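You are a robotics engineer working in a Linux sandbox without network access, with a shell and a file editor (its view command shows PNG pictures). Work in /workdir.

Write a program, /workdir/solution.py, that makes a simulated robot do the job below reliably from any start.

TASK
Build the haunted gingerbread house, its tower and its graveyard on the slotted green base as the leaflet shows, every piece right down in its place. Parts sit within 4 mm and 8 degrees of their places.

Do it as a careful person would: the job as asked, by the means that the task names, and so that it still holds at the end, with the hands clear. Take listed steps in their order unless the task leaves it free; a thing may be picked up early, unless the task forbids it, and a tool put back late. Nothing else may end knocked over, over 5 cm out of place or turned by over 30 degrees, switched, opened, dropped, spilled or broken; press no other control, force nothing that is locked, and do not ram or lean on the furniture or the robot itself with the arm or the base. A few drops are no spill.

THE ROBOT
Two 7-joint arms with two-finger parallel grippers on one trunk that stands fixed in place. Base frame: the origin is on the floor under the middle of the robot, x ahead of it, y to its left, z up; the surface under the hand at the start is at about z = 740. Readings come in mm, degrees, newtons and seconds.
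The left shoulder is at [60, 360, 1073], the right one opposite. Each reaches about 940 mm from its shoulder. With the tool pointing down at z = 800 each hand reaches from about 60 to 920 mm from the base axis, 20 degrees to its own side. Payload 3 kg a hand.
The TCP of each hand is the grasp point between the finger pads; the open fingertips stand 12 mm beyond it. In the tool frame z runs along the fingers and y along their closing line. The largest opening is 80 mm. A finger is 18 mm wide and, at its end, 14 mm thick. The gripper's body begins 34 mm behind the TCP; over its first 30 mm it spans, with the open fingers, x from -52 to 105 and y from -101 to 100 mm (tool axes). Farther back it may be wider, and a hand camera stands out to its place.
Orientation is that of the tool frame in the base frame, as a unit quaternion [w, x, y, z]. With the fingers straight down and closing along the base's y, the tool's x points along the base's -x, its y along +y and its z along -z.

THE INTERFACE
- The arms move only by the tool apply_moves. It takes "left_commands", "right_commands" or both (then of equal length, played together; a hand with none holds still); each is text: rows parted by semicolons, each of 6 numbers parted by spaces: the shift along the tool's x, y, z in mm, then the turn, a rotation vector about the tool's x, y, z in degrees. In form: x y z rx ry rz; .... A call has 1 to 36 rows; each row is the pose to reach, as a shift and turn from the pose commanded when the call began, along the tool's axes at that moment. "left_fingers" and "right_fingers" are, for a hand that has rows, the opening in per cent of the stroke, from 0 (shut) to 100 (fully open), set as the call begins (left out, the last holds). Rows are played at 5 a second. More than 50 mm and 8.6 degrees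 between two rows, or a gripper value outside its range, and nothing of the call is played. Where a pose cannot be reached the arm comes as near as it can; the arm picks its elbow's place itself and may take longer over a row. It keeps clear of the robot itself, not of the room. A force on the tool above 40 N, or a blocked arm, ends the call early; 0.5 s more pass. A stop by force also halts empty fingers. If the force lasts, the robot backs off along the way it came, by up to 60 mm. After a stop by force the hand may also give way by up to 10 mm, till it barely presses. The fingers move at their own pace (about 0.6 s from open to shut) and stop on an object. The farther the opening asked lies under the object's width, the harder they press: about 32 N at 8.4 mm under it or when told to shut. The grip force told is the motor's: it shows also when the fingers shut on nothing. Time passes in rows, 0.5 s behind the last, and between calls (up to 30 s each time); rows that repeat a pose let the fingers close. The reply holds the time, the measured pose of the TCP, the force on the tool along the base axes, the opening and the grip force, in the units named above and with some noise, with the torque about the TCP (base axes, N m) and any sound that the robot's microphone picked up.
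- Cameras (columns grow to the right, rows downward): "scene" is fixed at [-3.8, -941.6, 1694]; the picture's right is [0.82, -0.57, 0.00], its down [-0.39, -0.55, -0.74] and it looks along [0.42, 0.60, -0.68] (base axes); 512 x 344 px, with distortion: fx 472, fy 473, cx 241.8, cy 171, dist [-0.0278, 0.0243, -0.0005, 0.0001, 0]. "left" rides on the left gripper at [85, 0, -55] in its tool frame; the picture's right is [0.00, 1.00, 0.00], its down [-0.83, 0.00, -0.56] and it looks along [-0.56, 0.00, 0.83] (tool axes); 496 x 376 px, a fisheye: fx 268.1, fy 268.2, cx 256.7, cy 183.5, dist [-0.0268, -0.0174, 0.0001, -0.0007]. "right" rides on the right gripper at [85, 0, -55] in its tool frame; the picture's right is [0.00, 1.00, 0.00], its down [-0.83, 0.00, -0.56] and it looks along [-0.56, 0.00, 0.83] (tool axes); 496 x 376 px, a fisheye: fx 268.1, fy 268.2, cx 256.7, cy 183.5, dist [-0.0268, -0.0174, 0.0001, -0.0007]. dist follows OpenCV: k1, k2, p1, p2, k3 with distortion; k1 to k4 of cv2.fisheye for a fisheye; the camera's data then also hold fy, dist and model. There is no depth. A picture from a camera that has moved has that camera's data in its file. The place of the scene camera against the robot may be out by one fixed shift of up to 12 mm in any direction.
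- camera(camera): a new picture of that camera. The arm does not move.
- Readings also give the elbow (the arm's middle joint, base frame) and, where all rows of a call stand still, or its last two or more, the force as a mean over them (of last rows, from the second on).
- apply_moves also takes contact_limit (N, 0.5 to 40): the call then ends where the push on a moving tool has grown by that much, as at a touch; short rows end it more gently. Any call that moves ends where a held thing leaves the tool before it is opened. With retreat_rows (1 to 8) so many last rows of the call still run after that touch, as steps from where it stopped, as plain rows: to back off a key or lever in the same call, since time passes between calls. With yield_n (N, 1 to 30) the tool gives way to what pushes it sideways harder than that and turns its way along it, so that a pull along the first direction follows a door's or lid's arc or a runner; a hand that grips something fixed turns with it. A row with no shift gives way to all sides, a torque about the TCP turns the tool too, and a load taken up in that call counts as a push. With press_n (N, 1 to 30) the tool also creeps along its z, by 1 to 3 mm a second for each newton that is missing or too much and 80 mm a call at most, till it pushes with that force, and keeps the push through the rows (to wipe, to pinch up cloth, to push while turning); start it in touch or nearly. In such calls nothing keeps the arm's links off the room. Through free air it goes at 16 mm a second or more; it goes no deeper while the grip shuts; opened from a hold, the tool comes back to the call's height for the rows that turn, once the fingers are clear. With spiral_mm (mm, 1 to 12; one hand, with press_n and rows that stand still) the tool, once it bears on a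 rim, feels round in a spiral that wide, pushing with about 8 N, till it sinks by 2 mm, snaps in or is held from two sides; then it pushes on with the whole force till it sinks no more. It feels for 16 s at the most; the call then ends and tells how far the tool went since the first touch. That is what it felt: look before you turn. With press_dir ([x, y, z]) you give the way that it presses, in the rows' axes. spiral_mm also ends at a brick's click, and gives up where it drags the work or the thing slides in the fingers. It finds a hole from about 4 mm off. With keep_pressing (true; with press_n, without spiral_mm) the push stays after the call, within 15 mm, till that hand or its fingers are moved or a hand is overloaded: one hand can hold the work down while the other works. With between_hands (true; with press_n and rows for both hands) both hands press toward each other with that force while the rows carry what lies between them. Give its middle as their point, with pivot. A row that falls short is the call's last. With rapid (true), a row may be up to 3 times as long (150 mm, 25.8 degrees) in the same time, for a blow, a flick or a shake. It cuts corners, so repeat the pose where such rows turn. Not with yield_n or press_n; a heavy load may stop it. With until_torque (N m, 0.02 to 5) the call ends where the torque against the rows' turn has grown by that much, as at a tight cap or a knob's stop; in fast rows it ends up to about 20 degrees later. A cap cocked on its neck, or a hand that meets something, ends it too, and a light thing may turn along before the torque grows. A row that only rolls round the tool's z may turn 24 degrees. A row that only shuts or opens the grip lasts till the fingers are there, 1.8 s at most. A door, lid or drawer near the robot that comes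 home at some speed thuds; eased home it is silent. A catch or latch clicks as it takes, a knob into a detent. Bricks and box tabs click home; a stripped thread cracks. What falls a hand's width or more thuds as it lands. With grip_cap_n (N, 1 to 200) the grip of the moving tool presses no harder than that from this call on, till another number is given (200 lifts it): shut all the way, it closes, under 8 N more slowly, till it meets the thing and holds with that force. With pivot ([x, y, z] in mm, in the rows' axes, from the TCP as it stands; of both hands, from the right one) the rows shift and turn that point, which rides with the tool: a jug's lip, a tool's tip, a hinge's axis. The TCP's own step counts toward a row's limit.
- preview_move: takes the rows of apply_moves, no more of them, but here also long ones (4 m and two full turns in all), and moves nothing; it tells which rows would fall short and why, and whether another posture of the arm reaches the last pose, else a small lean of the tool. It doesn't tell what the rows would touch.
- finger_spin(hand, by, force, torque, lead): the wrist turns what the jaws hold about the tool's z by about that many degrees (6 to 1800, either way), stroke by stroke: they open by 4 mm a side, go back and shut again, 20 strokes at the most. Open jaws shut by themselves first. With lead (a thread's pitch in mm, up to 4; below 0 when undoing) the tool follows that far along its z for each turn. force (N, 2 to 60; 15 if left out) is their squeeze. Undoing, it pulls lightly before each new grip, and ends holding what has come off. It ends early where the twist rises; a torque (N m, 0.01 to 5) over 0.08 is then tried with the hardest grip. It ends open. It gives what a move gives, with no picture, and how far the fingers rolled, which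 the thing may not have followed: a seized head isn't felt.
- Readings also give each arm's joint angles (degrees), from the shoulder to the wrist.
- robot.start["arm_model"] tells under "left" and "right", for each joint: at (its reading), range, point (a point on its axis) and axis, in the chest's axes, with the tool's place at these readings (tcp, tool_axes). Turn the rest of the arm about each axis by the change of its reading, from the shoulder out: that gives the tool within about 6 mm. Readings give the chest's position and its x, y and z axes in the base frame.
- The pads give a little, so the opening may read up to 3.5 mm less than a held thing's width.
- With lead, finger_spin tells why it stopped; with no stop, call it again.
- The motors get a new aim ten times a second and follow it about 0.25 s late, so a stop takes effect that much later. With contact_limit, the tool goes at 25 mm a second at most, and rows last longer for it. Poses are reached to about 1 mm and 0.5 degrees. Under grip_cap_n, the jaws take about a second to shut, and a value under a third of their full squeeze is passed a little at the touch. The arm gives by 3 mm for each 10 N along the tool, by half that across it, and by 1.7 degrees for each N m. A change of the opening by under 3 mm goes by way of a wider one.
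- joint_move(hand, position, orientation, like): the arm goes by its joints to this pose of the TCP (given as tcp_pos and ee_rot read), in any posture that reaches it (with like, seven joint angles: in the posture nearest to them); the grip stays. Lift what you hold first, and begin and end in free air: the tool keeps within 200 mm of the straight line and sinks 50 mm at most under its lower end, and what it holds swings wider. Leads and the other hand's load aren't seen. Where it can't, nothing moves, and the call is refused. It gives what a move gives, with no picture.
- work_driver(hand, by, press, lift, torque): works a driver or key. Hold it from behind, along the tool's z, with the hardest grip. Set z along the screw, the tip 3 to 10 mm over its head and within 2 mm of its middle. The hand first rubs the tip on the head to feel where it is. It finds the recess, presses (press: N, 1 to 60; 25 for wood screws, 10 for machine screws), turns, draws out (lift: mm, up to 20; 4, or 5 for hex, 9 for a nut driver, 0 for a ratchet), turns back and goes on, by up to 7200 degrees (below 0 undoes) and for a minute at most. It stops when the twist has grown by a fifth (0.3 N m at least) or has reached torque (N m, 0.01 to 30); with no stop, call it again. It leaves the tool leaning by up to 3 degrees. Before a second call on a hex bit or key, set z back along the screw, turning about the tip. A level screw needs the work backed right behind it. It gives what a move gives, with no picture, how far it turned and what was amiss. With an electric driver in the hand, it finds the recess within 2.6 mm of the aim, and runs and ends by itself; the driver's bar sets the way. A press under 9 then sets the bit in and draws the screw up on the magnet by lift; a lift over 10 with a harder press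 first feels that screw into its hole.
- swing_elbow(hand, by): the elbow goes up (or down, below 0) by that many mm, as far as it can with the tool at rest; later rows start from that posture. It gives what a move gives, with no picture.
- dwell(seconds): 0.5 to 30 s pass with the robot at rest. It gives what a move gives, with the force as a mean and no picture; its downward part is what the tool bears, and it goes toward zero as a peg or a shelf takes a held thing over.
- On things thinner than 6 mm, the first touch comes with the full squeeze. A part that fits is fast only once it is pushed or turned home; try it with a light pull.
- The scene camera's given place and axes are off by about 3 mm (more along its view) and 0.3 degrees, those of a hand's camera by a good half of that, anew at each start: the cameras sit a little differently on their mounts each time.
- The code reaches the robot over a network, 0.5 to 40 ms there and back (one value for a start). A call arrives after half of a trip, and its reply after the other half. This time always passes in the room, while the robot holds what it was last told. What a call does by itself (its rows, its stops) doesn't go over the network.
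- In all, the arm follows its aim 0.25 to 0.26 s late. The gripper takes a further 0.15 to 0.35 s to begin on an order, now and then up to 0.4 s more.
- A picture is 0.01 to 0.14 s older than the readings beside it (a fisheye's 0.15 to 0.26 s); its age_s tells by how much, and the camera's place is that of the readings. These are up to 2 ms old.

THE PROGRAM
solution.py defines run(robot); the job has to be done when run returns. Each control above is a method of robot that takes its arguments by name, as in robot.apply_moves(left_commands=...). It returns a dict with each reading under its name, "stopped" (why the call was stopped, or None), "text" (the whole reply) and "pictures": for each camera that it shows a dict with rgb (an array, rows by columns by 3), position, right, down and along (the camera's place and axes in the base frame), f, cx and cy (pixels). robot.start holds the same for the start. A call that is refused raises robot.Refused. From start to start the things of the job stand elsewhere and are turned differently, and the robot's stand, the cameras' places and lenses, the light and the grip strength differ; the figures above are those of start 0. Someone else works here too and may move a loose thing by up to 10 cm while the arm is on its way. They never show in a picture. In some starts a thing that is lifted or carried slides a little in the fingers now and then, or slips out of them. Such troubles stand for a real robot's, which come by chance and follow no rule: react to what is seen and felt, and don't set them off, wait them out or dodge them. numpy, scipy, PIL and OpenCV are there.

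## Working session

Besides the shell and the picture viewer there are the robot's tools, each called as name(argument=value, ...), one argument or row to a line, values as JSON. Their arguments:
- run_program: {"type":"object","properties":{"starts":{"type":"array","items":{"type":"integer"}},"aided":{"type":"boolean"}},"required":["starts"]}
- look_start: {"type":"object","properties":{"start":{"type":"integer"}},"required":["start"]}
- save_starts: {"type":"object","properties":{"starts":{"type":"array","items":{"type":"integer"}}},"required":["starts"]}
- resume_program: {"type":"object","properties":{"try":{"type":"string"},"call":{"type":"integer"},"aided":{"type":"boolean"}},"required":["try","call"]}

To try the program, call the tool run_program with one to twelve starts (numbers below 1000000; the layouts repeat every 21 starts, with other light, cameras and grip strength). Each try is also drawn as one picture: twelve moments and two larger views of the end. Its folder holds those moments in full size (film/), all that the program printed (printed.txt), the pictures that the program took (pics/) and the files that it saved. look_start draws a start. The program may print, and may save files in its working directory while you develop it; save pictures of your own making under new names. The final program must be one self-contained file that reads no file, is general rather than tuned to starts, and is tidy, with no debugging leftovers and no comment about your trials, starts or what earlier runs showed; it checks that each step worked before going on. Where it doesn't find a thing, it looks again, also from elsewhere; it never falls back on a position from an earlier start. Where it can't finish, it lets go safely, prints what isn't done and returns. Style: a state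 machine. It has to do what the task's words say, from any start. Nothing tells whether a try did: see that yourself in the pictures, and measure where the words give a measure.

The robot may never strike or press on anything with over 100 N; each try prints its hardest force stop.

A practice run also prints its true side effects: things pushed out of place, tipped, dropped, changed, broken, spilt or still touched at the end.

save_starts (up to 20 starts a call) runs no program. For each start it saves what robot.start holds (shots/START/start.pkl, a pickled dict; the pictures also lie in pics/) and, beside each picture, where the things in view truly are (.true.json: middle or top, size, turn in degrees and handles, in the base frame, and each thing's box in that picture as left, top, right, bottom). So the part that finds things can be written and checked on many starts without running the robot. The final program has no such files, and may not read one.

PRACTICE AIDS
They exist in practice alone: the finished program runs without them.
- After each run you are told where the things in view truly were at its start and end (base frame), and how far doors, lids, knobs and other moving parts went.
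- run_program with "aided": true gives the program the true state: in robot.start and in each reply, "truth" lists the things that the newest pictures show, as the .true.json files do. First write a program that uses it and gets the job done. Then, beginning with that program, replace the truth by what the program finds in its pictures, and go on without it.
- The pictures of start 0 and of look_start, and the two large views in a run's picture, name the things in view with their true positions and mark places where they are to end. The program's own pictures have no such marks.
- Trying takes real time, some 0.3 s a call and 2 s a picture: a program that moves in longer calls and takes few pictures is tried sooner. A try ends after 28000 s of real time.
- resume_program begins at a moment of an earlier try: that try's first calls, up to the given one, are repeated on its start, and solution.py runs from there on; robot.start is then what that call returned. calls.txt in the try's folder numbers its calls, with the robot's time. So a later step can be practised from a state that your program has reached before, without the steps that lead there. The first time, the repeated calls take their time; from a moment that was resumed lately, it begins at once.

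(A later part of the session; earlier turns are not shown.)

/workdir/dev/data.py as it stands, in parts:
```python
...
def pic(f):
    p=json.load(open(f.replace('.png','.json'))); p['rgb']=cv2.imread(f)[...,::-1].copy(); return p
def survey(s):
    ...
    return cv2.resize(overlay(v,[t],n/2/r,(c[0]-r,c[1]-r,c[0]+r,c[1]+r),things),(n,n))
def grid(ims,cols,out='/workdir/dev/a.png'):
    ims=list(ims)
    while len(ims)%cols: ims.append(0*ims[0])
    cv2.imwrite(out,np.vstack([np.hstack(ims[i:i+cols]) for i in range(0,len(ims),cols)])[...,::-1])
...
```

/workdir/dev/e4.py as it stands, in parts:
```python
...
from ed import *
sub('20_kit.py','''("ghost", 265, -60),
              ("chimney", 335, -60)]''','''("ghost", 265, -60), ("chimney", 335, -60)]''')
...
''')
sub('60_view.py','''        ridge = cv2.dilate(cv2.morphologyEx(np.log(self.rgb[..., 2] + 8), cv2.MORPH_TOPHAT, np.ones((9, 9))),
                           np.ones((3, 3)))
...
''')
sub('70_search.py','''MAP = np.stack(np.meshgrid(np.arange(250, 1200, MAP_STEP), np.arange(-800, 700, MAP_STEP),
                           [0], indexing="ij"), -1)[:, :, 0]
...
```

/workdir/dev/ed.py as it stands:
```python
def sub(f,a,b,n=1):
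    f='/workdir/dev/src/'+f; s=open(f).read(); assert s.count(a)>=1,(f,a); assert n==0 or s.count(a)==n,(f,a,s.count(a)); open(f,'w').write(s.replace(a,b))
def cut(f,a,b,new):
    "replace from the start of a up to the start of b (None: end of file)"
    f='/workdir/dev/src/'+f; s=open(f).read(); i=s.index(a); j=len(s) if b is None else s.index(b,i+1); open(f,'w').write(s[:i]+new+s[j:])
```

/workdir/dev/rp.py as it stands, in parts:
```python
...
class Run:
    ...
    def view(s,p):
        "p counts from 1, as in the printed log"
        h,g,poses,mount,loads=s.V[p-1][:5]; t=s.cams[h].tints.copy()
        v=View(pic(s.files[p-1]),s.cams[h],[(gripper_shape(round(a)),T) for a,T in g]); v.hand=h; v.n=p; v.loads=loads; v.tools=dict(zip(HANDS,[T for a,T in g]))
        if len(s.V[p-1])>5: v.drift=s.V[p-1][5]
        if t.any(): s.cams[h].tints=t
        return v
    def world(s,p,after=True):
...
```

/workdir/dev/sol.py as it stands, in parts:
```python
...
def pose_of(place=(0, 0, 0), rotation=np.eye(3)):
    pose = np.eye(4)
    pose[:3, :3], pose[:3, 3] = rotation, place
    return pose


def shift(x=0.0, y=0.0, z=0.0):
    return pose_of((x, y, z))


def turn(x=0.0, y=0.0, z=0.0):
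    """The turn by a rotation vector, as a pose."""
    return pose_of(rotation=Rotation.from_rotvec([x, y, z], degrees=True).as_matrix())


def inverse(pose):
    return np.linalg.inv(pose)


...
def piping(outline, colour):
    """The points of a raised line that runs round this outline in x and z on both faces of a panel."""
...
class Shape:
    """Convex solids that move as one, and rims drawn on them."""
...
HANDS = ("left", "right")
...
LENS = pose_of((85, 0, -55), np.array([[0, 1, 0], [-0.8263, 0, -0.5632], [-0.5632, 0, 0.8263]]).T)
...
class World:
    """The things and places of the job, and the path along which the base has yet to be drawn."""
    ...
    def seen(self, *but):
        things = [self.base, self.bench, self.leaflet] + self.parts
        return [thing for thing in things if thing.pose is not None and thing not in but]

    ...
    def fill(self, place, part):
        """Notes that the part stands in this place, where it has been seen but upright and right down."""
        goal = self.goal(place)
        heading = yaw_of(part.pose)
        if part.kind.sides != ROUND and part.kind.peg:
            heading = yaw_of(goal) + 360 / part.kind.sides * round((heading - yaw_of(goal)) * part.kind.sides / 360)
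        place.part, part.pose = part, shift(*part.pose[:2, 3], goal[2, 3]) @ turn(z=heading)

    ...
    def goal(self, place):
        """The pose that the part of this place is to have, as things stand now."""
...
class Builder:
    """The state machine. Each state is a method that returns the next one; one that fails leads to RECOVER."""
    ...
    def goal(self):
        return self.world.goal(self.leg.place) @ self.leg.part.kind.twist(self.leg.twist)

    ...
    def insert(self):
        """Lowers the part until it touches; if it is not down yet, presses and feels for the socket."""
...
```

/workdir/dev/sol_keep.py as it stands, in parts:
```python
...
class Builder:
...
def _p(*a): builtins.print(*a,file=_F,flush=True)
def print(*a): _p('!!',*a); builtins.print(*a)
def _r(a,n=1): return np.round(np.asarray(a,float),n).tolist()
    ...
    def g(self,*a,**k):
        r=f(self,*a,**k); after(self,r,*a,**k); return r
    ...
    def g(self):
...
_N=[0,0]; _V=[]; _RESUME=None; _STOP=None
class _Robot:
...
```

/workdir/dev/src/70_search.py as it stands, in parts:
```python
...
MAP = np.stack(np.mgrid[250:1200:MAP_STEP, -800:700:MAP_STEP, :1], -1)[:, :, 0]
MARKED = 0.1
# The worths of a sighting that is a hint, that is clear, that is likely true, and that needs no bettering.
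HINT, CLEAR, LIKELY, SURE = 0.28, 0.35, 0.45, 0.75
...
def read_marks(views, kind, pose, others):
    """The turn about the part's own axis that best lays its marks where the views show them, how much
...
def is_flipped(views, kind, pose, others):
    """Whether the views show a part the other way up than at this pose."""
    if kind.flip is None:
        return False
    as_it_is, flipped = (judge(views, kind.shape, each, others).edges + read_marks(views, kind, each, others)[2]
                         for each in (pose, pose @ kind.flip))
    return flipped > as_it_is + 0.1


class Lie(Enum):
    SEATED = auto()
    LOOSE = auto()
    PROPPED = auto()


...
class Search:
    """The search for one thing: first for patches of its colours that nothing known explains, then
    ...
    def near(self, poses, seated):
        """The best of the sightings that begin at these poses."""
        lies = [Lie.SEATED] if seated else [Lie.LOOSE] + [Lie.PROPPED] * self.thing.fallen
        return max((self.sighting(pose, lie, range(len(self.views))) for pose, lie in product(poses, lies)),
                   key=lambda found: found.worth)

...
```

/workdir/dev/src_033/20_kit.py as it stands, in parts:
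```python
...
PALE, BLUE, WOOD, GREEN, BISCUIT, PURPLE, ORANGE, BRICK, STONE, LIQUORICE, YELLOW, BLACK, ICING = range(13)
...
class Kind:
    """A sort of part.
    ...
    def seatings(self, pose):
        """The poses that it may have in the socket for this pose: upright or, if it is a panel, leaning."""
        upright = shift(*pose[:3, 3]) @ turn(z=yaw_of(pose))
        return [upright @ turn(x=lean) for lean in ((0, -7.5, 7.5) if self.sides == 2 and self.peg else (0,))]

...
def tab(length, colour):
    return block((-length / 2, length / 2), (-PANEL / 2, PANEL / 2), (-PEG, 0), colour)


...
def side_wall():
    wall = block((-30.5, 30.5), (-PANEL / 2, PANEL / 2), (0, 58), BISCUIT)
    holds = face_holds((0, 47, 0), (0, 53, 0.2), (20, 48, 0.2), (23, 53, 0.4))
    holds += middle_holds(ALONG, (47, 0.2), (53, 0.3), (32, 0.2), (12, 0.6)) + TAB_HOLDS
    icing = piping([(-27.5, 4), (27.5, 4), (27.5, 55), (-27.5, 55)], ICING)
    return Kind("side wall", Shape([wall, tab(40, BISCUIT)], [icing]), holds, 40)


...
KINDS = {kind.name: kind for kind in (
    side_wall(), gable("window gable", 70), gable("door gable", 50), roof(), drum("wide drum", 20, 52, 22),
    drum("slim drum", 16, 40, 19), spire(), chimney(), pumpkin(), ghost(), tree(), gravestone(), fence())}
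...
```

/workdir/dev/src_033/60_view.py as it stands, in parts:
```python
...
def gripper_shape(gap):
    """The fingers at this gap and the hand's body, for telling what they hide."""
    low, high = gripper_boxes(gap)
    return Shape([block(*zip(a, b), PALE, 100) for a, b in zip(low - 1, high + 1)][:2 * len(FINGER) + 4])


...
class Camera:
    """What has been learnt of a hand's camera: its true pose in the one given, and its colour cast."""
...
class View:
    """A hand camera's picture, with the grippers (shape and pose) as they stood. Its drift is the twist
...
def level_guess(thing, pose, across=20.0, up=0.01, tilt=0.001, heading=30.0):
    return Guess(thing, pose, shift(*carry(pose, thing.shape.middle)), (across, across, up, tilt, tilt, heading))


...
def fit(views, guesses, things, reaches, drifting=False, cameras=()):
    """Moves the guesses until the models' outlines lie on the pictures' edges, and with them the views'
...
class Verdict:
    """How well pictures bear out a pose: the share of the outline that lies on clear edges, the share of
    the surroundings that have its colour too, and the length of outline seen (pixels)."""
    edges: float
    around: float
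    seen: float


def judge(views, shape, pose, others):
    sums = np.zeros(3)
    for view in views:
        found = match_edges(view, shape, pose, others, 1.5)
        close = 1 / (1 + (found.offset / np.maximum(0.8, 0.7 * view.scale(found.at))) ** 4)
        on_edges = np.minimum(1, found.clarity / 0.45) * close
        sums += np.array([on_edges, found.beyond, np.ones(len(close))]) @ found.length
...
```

```bash
cd /workdir/dev; export OMP_NUM_THREADS=1; cat > e5.py <<'E'
import sys; sys.path.insert(0,'/workdir/dev')
from ed import *
sub('20_kit.py','''    icing = piping([(-27.5, 4), (27.5, 4), (27.5, 55), (-27.5, 55)], ICING)
    return Kind("side wall", Shape([wall, tab(40, BISCUIT)], [icing]), holds, 40)
''','''    icing = piping([(-27.5, 3.5), (27.5, 3.5), (27.5, 54.5), (-27.5, 54.5)], ICING)
    return Kind("side wall", Shape([wall, tab(40, BISCUIT)], [icing]), holds, 40, flip=shift(z=58) @ turn(x=180))
''')
cut('70_search.py','    as_it_is, flipped = (judge','class Lie','''    poses = pose, pose @ kind.flip
    if kind.marks is None:
        as_it_is, flipped = (judge(views, kind.shape, each, others).support for each in poses)
        return flipped > as_it_is + TAB_SUPPORT
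    as_it_is, flipped = (judge(views, kind.shape, each, others).edges + read_marks(views, kind, each, others)[2]
                         for each in poses)
    return flipped > as_it_is + 0.1


''')
sub('70_search.py','MARKED = 0.1\n','MARKED, TAB_SUPPORT = 0.1, 30\n')
sub('60_view.py','''    seen: float


def judge''','''    seen: float

    @property
    def support(self):
        """The length of outline that speaks for the pose, less that which speaks against it."""
        return (self.edges - self.around - 0.4) * self.seen


def judge''')
E
python e5.py; python build.py; cat > q6.py <<'E'
from rp import *
import data
np.set_printoptions(precision=2,suppress=True,linewidth=200)
K=KINDS['side wall']; FL=K.flip; K.flip=None
def diff(views,w,t,pose):
    a,b=(judge(views,t.shape,p,w.seen(t)) for p in (pose,pose@FL)); return round(b.support-a.support),round(a.edges,2),round(a.seen)
out=[]
for run in ('032_start234','032_start241','032_start245','032_start248','032_start250'):
    R=Run(run)
    prev=0
    for l in R.L:
        ps=list(range(prev+1,l[2]+1)); prev=l[2]
        if not ps or l[2]>70: continue
        if l[0] not in('survey','pick','carry','check'): continue
        w=R.world(ps[-1]); views=[R.view(p) for p in ps[:12]]
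        for t in w.parts:
            if t.name=='side wall' and t.pose is not None and (l[0]=='survey' or min(np.linalg.norm(t.middle-T[:3,3]) for T in views[-1].tools.values())<90):
                pose=Search(views,w,t).near(K.seatings(t.pose),True).pose if t.seated else t.pose
                out.append((*diff(views,w,t,pose),l[0]))
print([(int(a),float(b),int(c),d) for a,b,c,d in sorted(out,reverse=True)])
d='/workdir/runs/033_start318'
files=[f for f in sorted(glob.glob(d+'/pics/*.png'),key=lambda f:int(f.split('/')[-1].split('_')[0])) if '/000_' not in f]
cams={h:Camera() for h in HANDS}
def V(p):
    f=files[p-1]; h=f.split('_')[-1][:-4]; q=pic(f); T=pose_of(q['position'],np.array([q['right'],q['down'],q['along']]).T)@inverse(LENS)
    return View(q,cams[h],[(gripper_shape(80),T)])
w=World(); w.bench.pose=shift(780,-92,764.5)@turn(z=-90); w.base.pose=shift(778,-46,768)@turn(z=4)
sv=[V(p) for p in range(41,50)]
fit(sv,[g:=level_guess(w.base,w.base.pose),g2:=level_guess(w.bench,w.bench.pose)],w.seen(),(6,4,3,2,1.5),True,list(cams.values())); w.base.pose,w.bench.pose=g.pose,g2.pose
t=w.parts[0]
for ps in ((69,70),(70,),(69,),(71,),(89,90),(91,),(80,),(37,38),(39,)):
    views=[V(p) for p in ps]
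    if ps[0]<40: w.base.pose=shift(800,-47,768)@turn(z=3)
    fit(views,[g:=level_guess(w.base,w.base.pose,10,heading=3)],w.seen(),(8,6,4,2),True)
    w.base.pose=g.pose
    t.seated=True; f=Search(views,w,t).near(K.seatings(w.goal(w.places[0])),True)
    print(ps,round(f.worth,2),diff(views,w,t,f.pose))
E
python q6.py
cat > res.py <<'E'
def run(robot):
    b=Builder(_Robot(robot)); _B[0]=b; w=b.world; _N[0]=175
    w.bench.pose=shift(780,-92,764.5)@turn(z=-90); w.base.pose=shift(800,-47,768)@turn(z=3)
    t=w.parts[0]; t.pose=w.goal(w.places[0]); t.seated=True; w.fill(w.places[0],t)
    for name in ('window gable','door gable','tree'):
        t=[p for p in w.parts if p.name==name][0]; t.pose=w.goal([r for r in w.racks if r.kind==name][0]); t.seated=True
    b.survey()
    _p('path',len(w.path),[(p.name,_r(p.middle,0)) for p in w.parts if p.pose is not None])
E
python build.py hooks res
```

```text
[(61, 0.86, 666, 'pick'), (43, 0.58, 917, 'check'), (40, 0.6, 633, 'pick'), (29, 0.44, 557, 'pick'), (21, 0.84, 917, 'check'), (0, 0.88, 28, 'carry'), (0, 0.72, 90, 'check'), (0, 0.68, 824, 'check'), (0, 0.68, 791, 'pick'), (0, 0.6, 93, 'carry'), (-3, 0.68, 827, 'check'), (-3, 0.61, 1073, 'check'), (-4, 0.69, 543, 'pick'), (-4, 0.58, 124, 'check'), (-4, 0.0, 0, 'carry'), (-5, 0.66, 118, 'check'), (-5, 0.0, 0, 'carry'), (-6, 0.66, 819, 'check'), (-6, 0.0, 0, 'carry'), (-8, 0.72, 780, 'pick'), (-9, 0.58, 865, 'survey'), (-9, 0.52, 889, 'survey'), (-11, 0.76, 784, 'pick'), (-12, 0.92, 81, 'carry'), (-12, 0.66, 800, 'pick'), (-14, 0.72, 586, 'pick'), (-14, 0.58, 834, 'check'), (-15, 0.71, 802, 'pick'), (-17, 0.55, 144, 'carry'), (-18, 0.77, 778, 'pick'), (-24, 0.79, 150, 'carry'), (-27, 0.76, 784, 'pick'), (-28, 0.95, 643, 'pick'), (-29, 0.46, 808, 'carry'), (-30, 0.71, 643, 'pick'),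 (-31, 0.81, 857, 'check'), (-31, 0.57, 1215, 'survey'), (-31, 0.47, 635, 'pick'), (-36, 0.75, 580, 'pick'), (-37, 0.72, 819, 'check'), (-37, 0.55, 1220, 'survey'), (-40, 0.62, 964, 'carry'), (-41, 0.66, 1033, 'check'), (-47, 0.83, 700, 'check'), (-48, 0.59, 783, 'pick'), (-49, 0.76, 587, 'pick'), (-49, 0.64, 1026, 'check'), (-51, 0.84, 701, 'check'), (-51, 0.81, 151, 'carry'), (-51, 0.66, 965, 'carry'), (-56, 0.71, 924, 'check'), (-59, 0.66, 936, 'check'), (-59, 0.62, 1239, 'survey'), (-59, 0.57, 1268, 'survey'), (-63, 0.88, 681, 'pick'), (-63, 0.72, 640, 'pick'), (-64, 0.89, 665, 'pick'), (-64, 0.71, 642, 'check'), (-65, 0.84, 693, 'check'), (-71, 0.46, 1171, 'survey'), (-72, 0.39, 2031, 'survey'), (-76, 0.59, 983, 'carry'), (-79, 0.72, 977, 'check'), (-80, 0.95, 702, 'pick'), (-85, 0.78, 828, 'carry'), (-85, 0.61, 1151, 'carry'), (-85, 0.51, 978, 'carry'), (-86, 0.52, 2022, 'survey'), (-87, 0.48, 1949, 'survey'), (-89, 0.88, 738, 'check'), (-91, 0.9, 730, 'check'), (-93, 0.92, 676, 'check'), (-103, 0.9, 711, 'check'), (-103, 0.53, 2074, 'survey'), (-108, 0.9, 706, 'check'), (-109, 0.98, 679, 'pick'), (-113, 0.97, 677, 'pick'), (-117, 0.56, 2128, 'survey'), (-118, 0.98, 686, 'pick'), (-119, 0.95, 685, 'pick'), (-141, 0.52, 1969, 'survey'), (-157, 0.62, 1158, 'carry'), (-168, 0.63, 1185, 'carry'), (-175, 0.52, 2686, 'survey'), (-177, 0.68, 1166, 'carry'), (-223, 0.72, 1084, 'carry')]
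(69, 70) 0.98 (93, np.float64(0.71), 966)
(70,) 1.1 (101, np.float64(0.85), 690)
(69,) 0.59 (6, np.float64(0.44), 273)
(71,) 0.7 (101, np.float64(0.54), 691)
(89, 90) 0.95 (80, np.float64(0.69), 915)
(91,) 1.11 (111, np.float64(0.86), 713)
(80,) 0.76 (76, np.float64(0.47), 634)
(37, 38) 0.98 (-28, np.float64(0.67), 988)
(39,) 0.91 (-54, np.float64(0.73), 645)
```

resume_program(
  try="033_start318",
  call=175,
)

```text
start 318: the program ran to its end; ended at 552 s after 71 calls; force stops 0; side effects: none; picture: runs/034_start318/film.png
truly, at the start (base frame, mm): slotted garden base middle [800.0, -47.0, 760.0], turned 3.0 degrees; door gable middle [790.0, 123.0, 813.0], turned -90.0 degrees; window gable middle [880.0, 123.0, 813.0], turned -90.0 degrees; side wall middle [735.0, 123.0, 789.0], turned -90.0 degrees; side wall middle [790.0, 228.0, 789.0], turned -90.0 degrees; biscuit tree middle [880.0, 228.0, 805.0], turned -90.0 degrees; fence middle [680.0, 123.0, 775.0], turned -90.0 degrees; fence middle [735.0, 228.0, 775.0], turned -90.0 degrees; gravestone middle [668.0, -287.0, 778.0], turned -90.0 degrees; gravestone middle [668.0, -345.0, 778.0], turned -90.0 degrees; gravestone middle [668.0, -403.0, 778.0], turned -90.0 degrees; chocolate roof middle [816.0, -518.0, 783.0], turned 97.0 degrees; chimney middle [769.0, -210.0, 769.0], turned -126.0 degrees; wide tower drum middle [940.0, -236.0, 783.0], turned 133.0 degrees; slim tower drum middle [715.0, -522.0, 756.0], turned -180.0 degrees; spire middle [854.0, -247.0, 781.0], turned 153.0 degrees
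truly, at the end (base frame, mm): slotted garden base middle [800.0, -47.0, 760.0], turned 3.0 degrees; door gable middle [798.0, 123.0, 813.0], turned -90.0 degrees; window gable middle [880.0, 123.0, 813.0], turned -90.0 degrees; side wall middle [760.0, 128.0, 783.0], turned -90.0 degrees; side wall middle [815.0, -15.0, 793.0], turned -87.0 degrees; biscuit tree middle [880.0, 228.0, 805.0], turned -90.0 degrees; fence middle [680.0, 123.0, 775.0], turned -90.0 degrees; fence middle [735.0, 228.0, 775.0], turned -90.0 degrees; gravestone middle [668.0, -287.0, 778.0], turned -90.0 degrees; gravestone middle [668.0, -345.0, 778.0], turned -90.0 degrees; gravestone middle [668.0, -403.0, 778.0], turned -90.0 degrees; chocolate roof middle [816.0, -518.0, 783.0], turned 97.0 degrees; chimney middle [720.0, -427.0, 773.0], turned 90.0 degrees; wide tower drum middle [940.0, -236.0, 783.0], turned 133.0 degrees; slim tower drum middle [715.0, -522.0, 756.0], turned -180.0 degrees; spire middle [854.0, -247.0, 781.0], turned 153.0 degrees
```

```bash
cd /workdir/dev; diff -r src src_033; ls src; wc -l src/*; cat build.py; cat res.py
```

```text
diff -r src/20_kit.py src_033/20_kit.py
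84,85c84,85
<     icing = piping([(-27.5, 3.5), (27.5, 3.5), (27.5, 54.5), (-27.5, 54.5)], ICING)
<     return Kind("side wall", Shape([wall, tab(40, BISCUIT)], [icing]), holds, 40, flip=shift(z=58) @ turn(x=180))
---
>     icing = piping([(-27.5, 4), (27.5, 4), (27.5, 55), (-27.5, 55)], ICING)
>     return Kind("side wall", Shape([wall, tab(40, BISCUIT)], [icing]), holds, 40)
diff -r src/60_view.py src_033/60_view.py
346,350d345
<     @property
<     def support(self):
<         """The length of outline that speaks for the pose, less that which speaks against it."""
<         return (self.edges - self.around - 0.4) * self.seen
< 
diff -r src/70_search.py src_033/70_search.py
7c7
< MARKED, TAB_SUPPORT = 0.1, 30
---
> MARKED = 0.1
65,68d64
<     poses = pose, pose @ kind.flip
<     if kind.marks is None:
<         as_it_is, flipped = (judge(views, kind.shape, each, others).support for each in poses)
<         return flipped > as_it_is + TAB_SUPPORT
70c66
<                          for each in poses)
---
>                          for each in (pose, pose @ kind.flip))
10_geom.py
20_kit.py
30_arm.py
40_world.py
45_plan.py
50_body.py
60_view.py
70_search.py
80_eyes.py
90_builder.py
   236 src/10_geom.py
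   244 src/20_kit.py
   216 src/30_arm.py
   284 src/40_world.py
   370 src/45_plan.py
   229 src/50_body.py
   374 src/60_view.py
   316 src/70_search.py
   297 src/80_eyes.py
   408 src/90_builder.py
  2974 total
import glob,sys
src=''.join(open(f).read() for f in sorted(glob.glob('/workdir/dev/src/*.py'))).rstrip()+'\n'
open('/workdir/dev/sol.py','w').write(src)
if len(sys.argv)>1:
    extra=''.join('\n\n'+open(f'/workdir/dev/{a}.py').read() for a in sys.argv[1:] if a!='final')
    open('/workdir/solution.py','w').write(src+extra)
def run(robot):
    b=Builder(_Robot(robot)); _B[0]=b; w=b.world; _N[0]=175
    w.bench.pose=shift(780,-92,764.5)@turn(z=-90); w.base.pose=shift(800,-47,768)@turn(z=3)
    t=w.parts[0]; t.pose=w.goal(w.places[0]); t.seated=True; w.fill(w.places[0],t)
    for name in ('window gable','door gable','tree'):
        t=[p for p in w.parts if p.name==name][0]; t.pose=w.goal([r for r in w.racks if r.kind==name][0]); t.seated=True
    b.survey()
    _p('path',len(w.path),[(p.name,_r(p.middle,0)) for p in w.parts if p.pose is not None])
```

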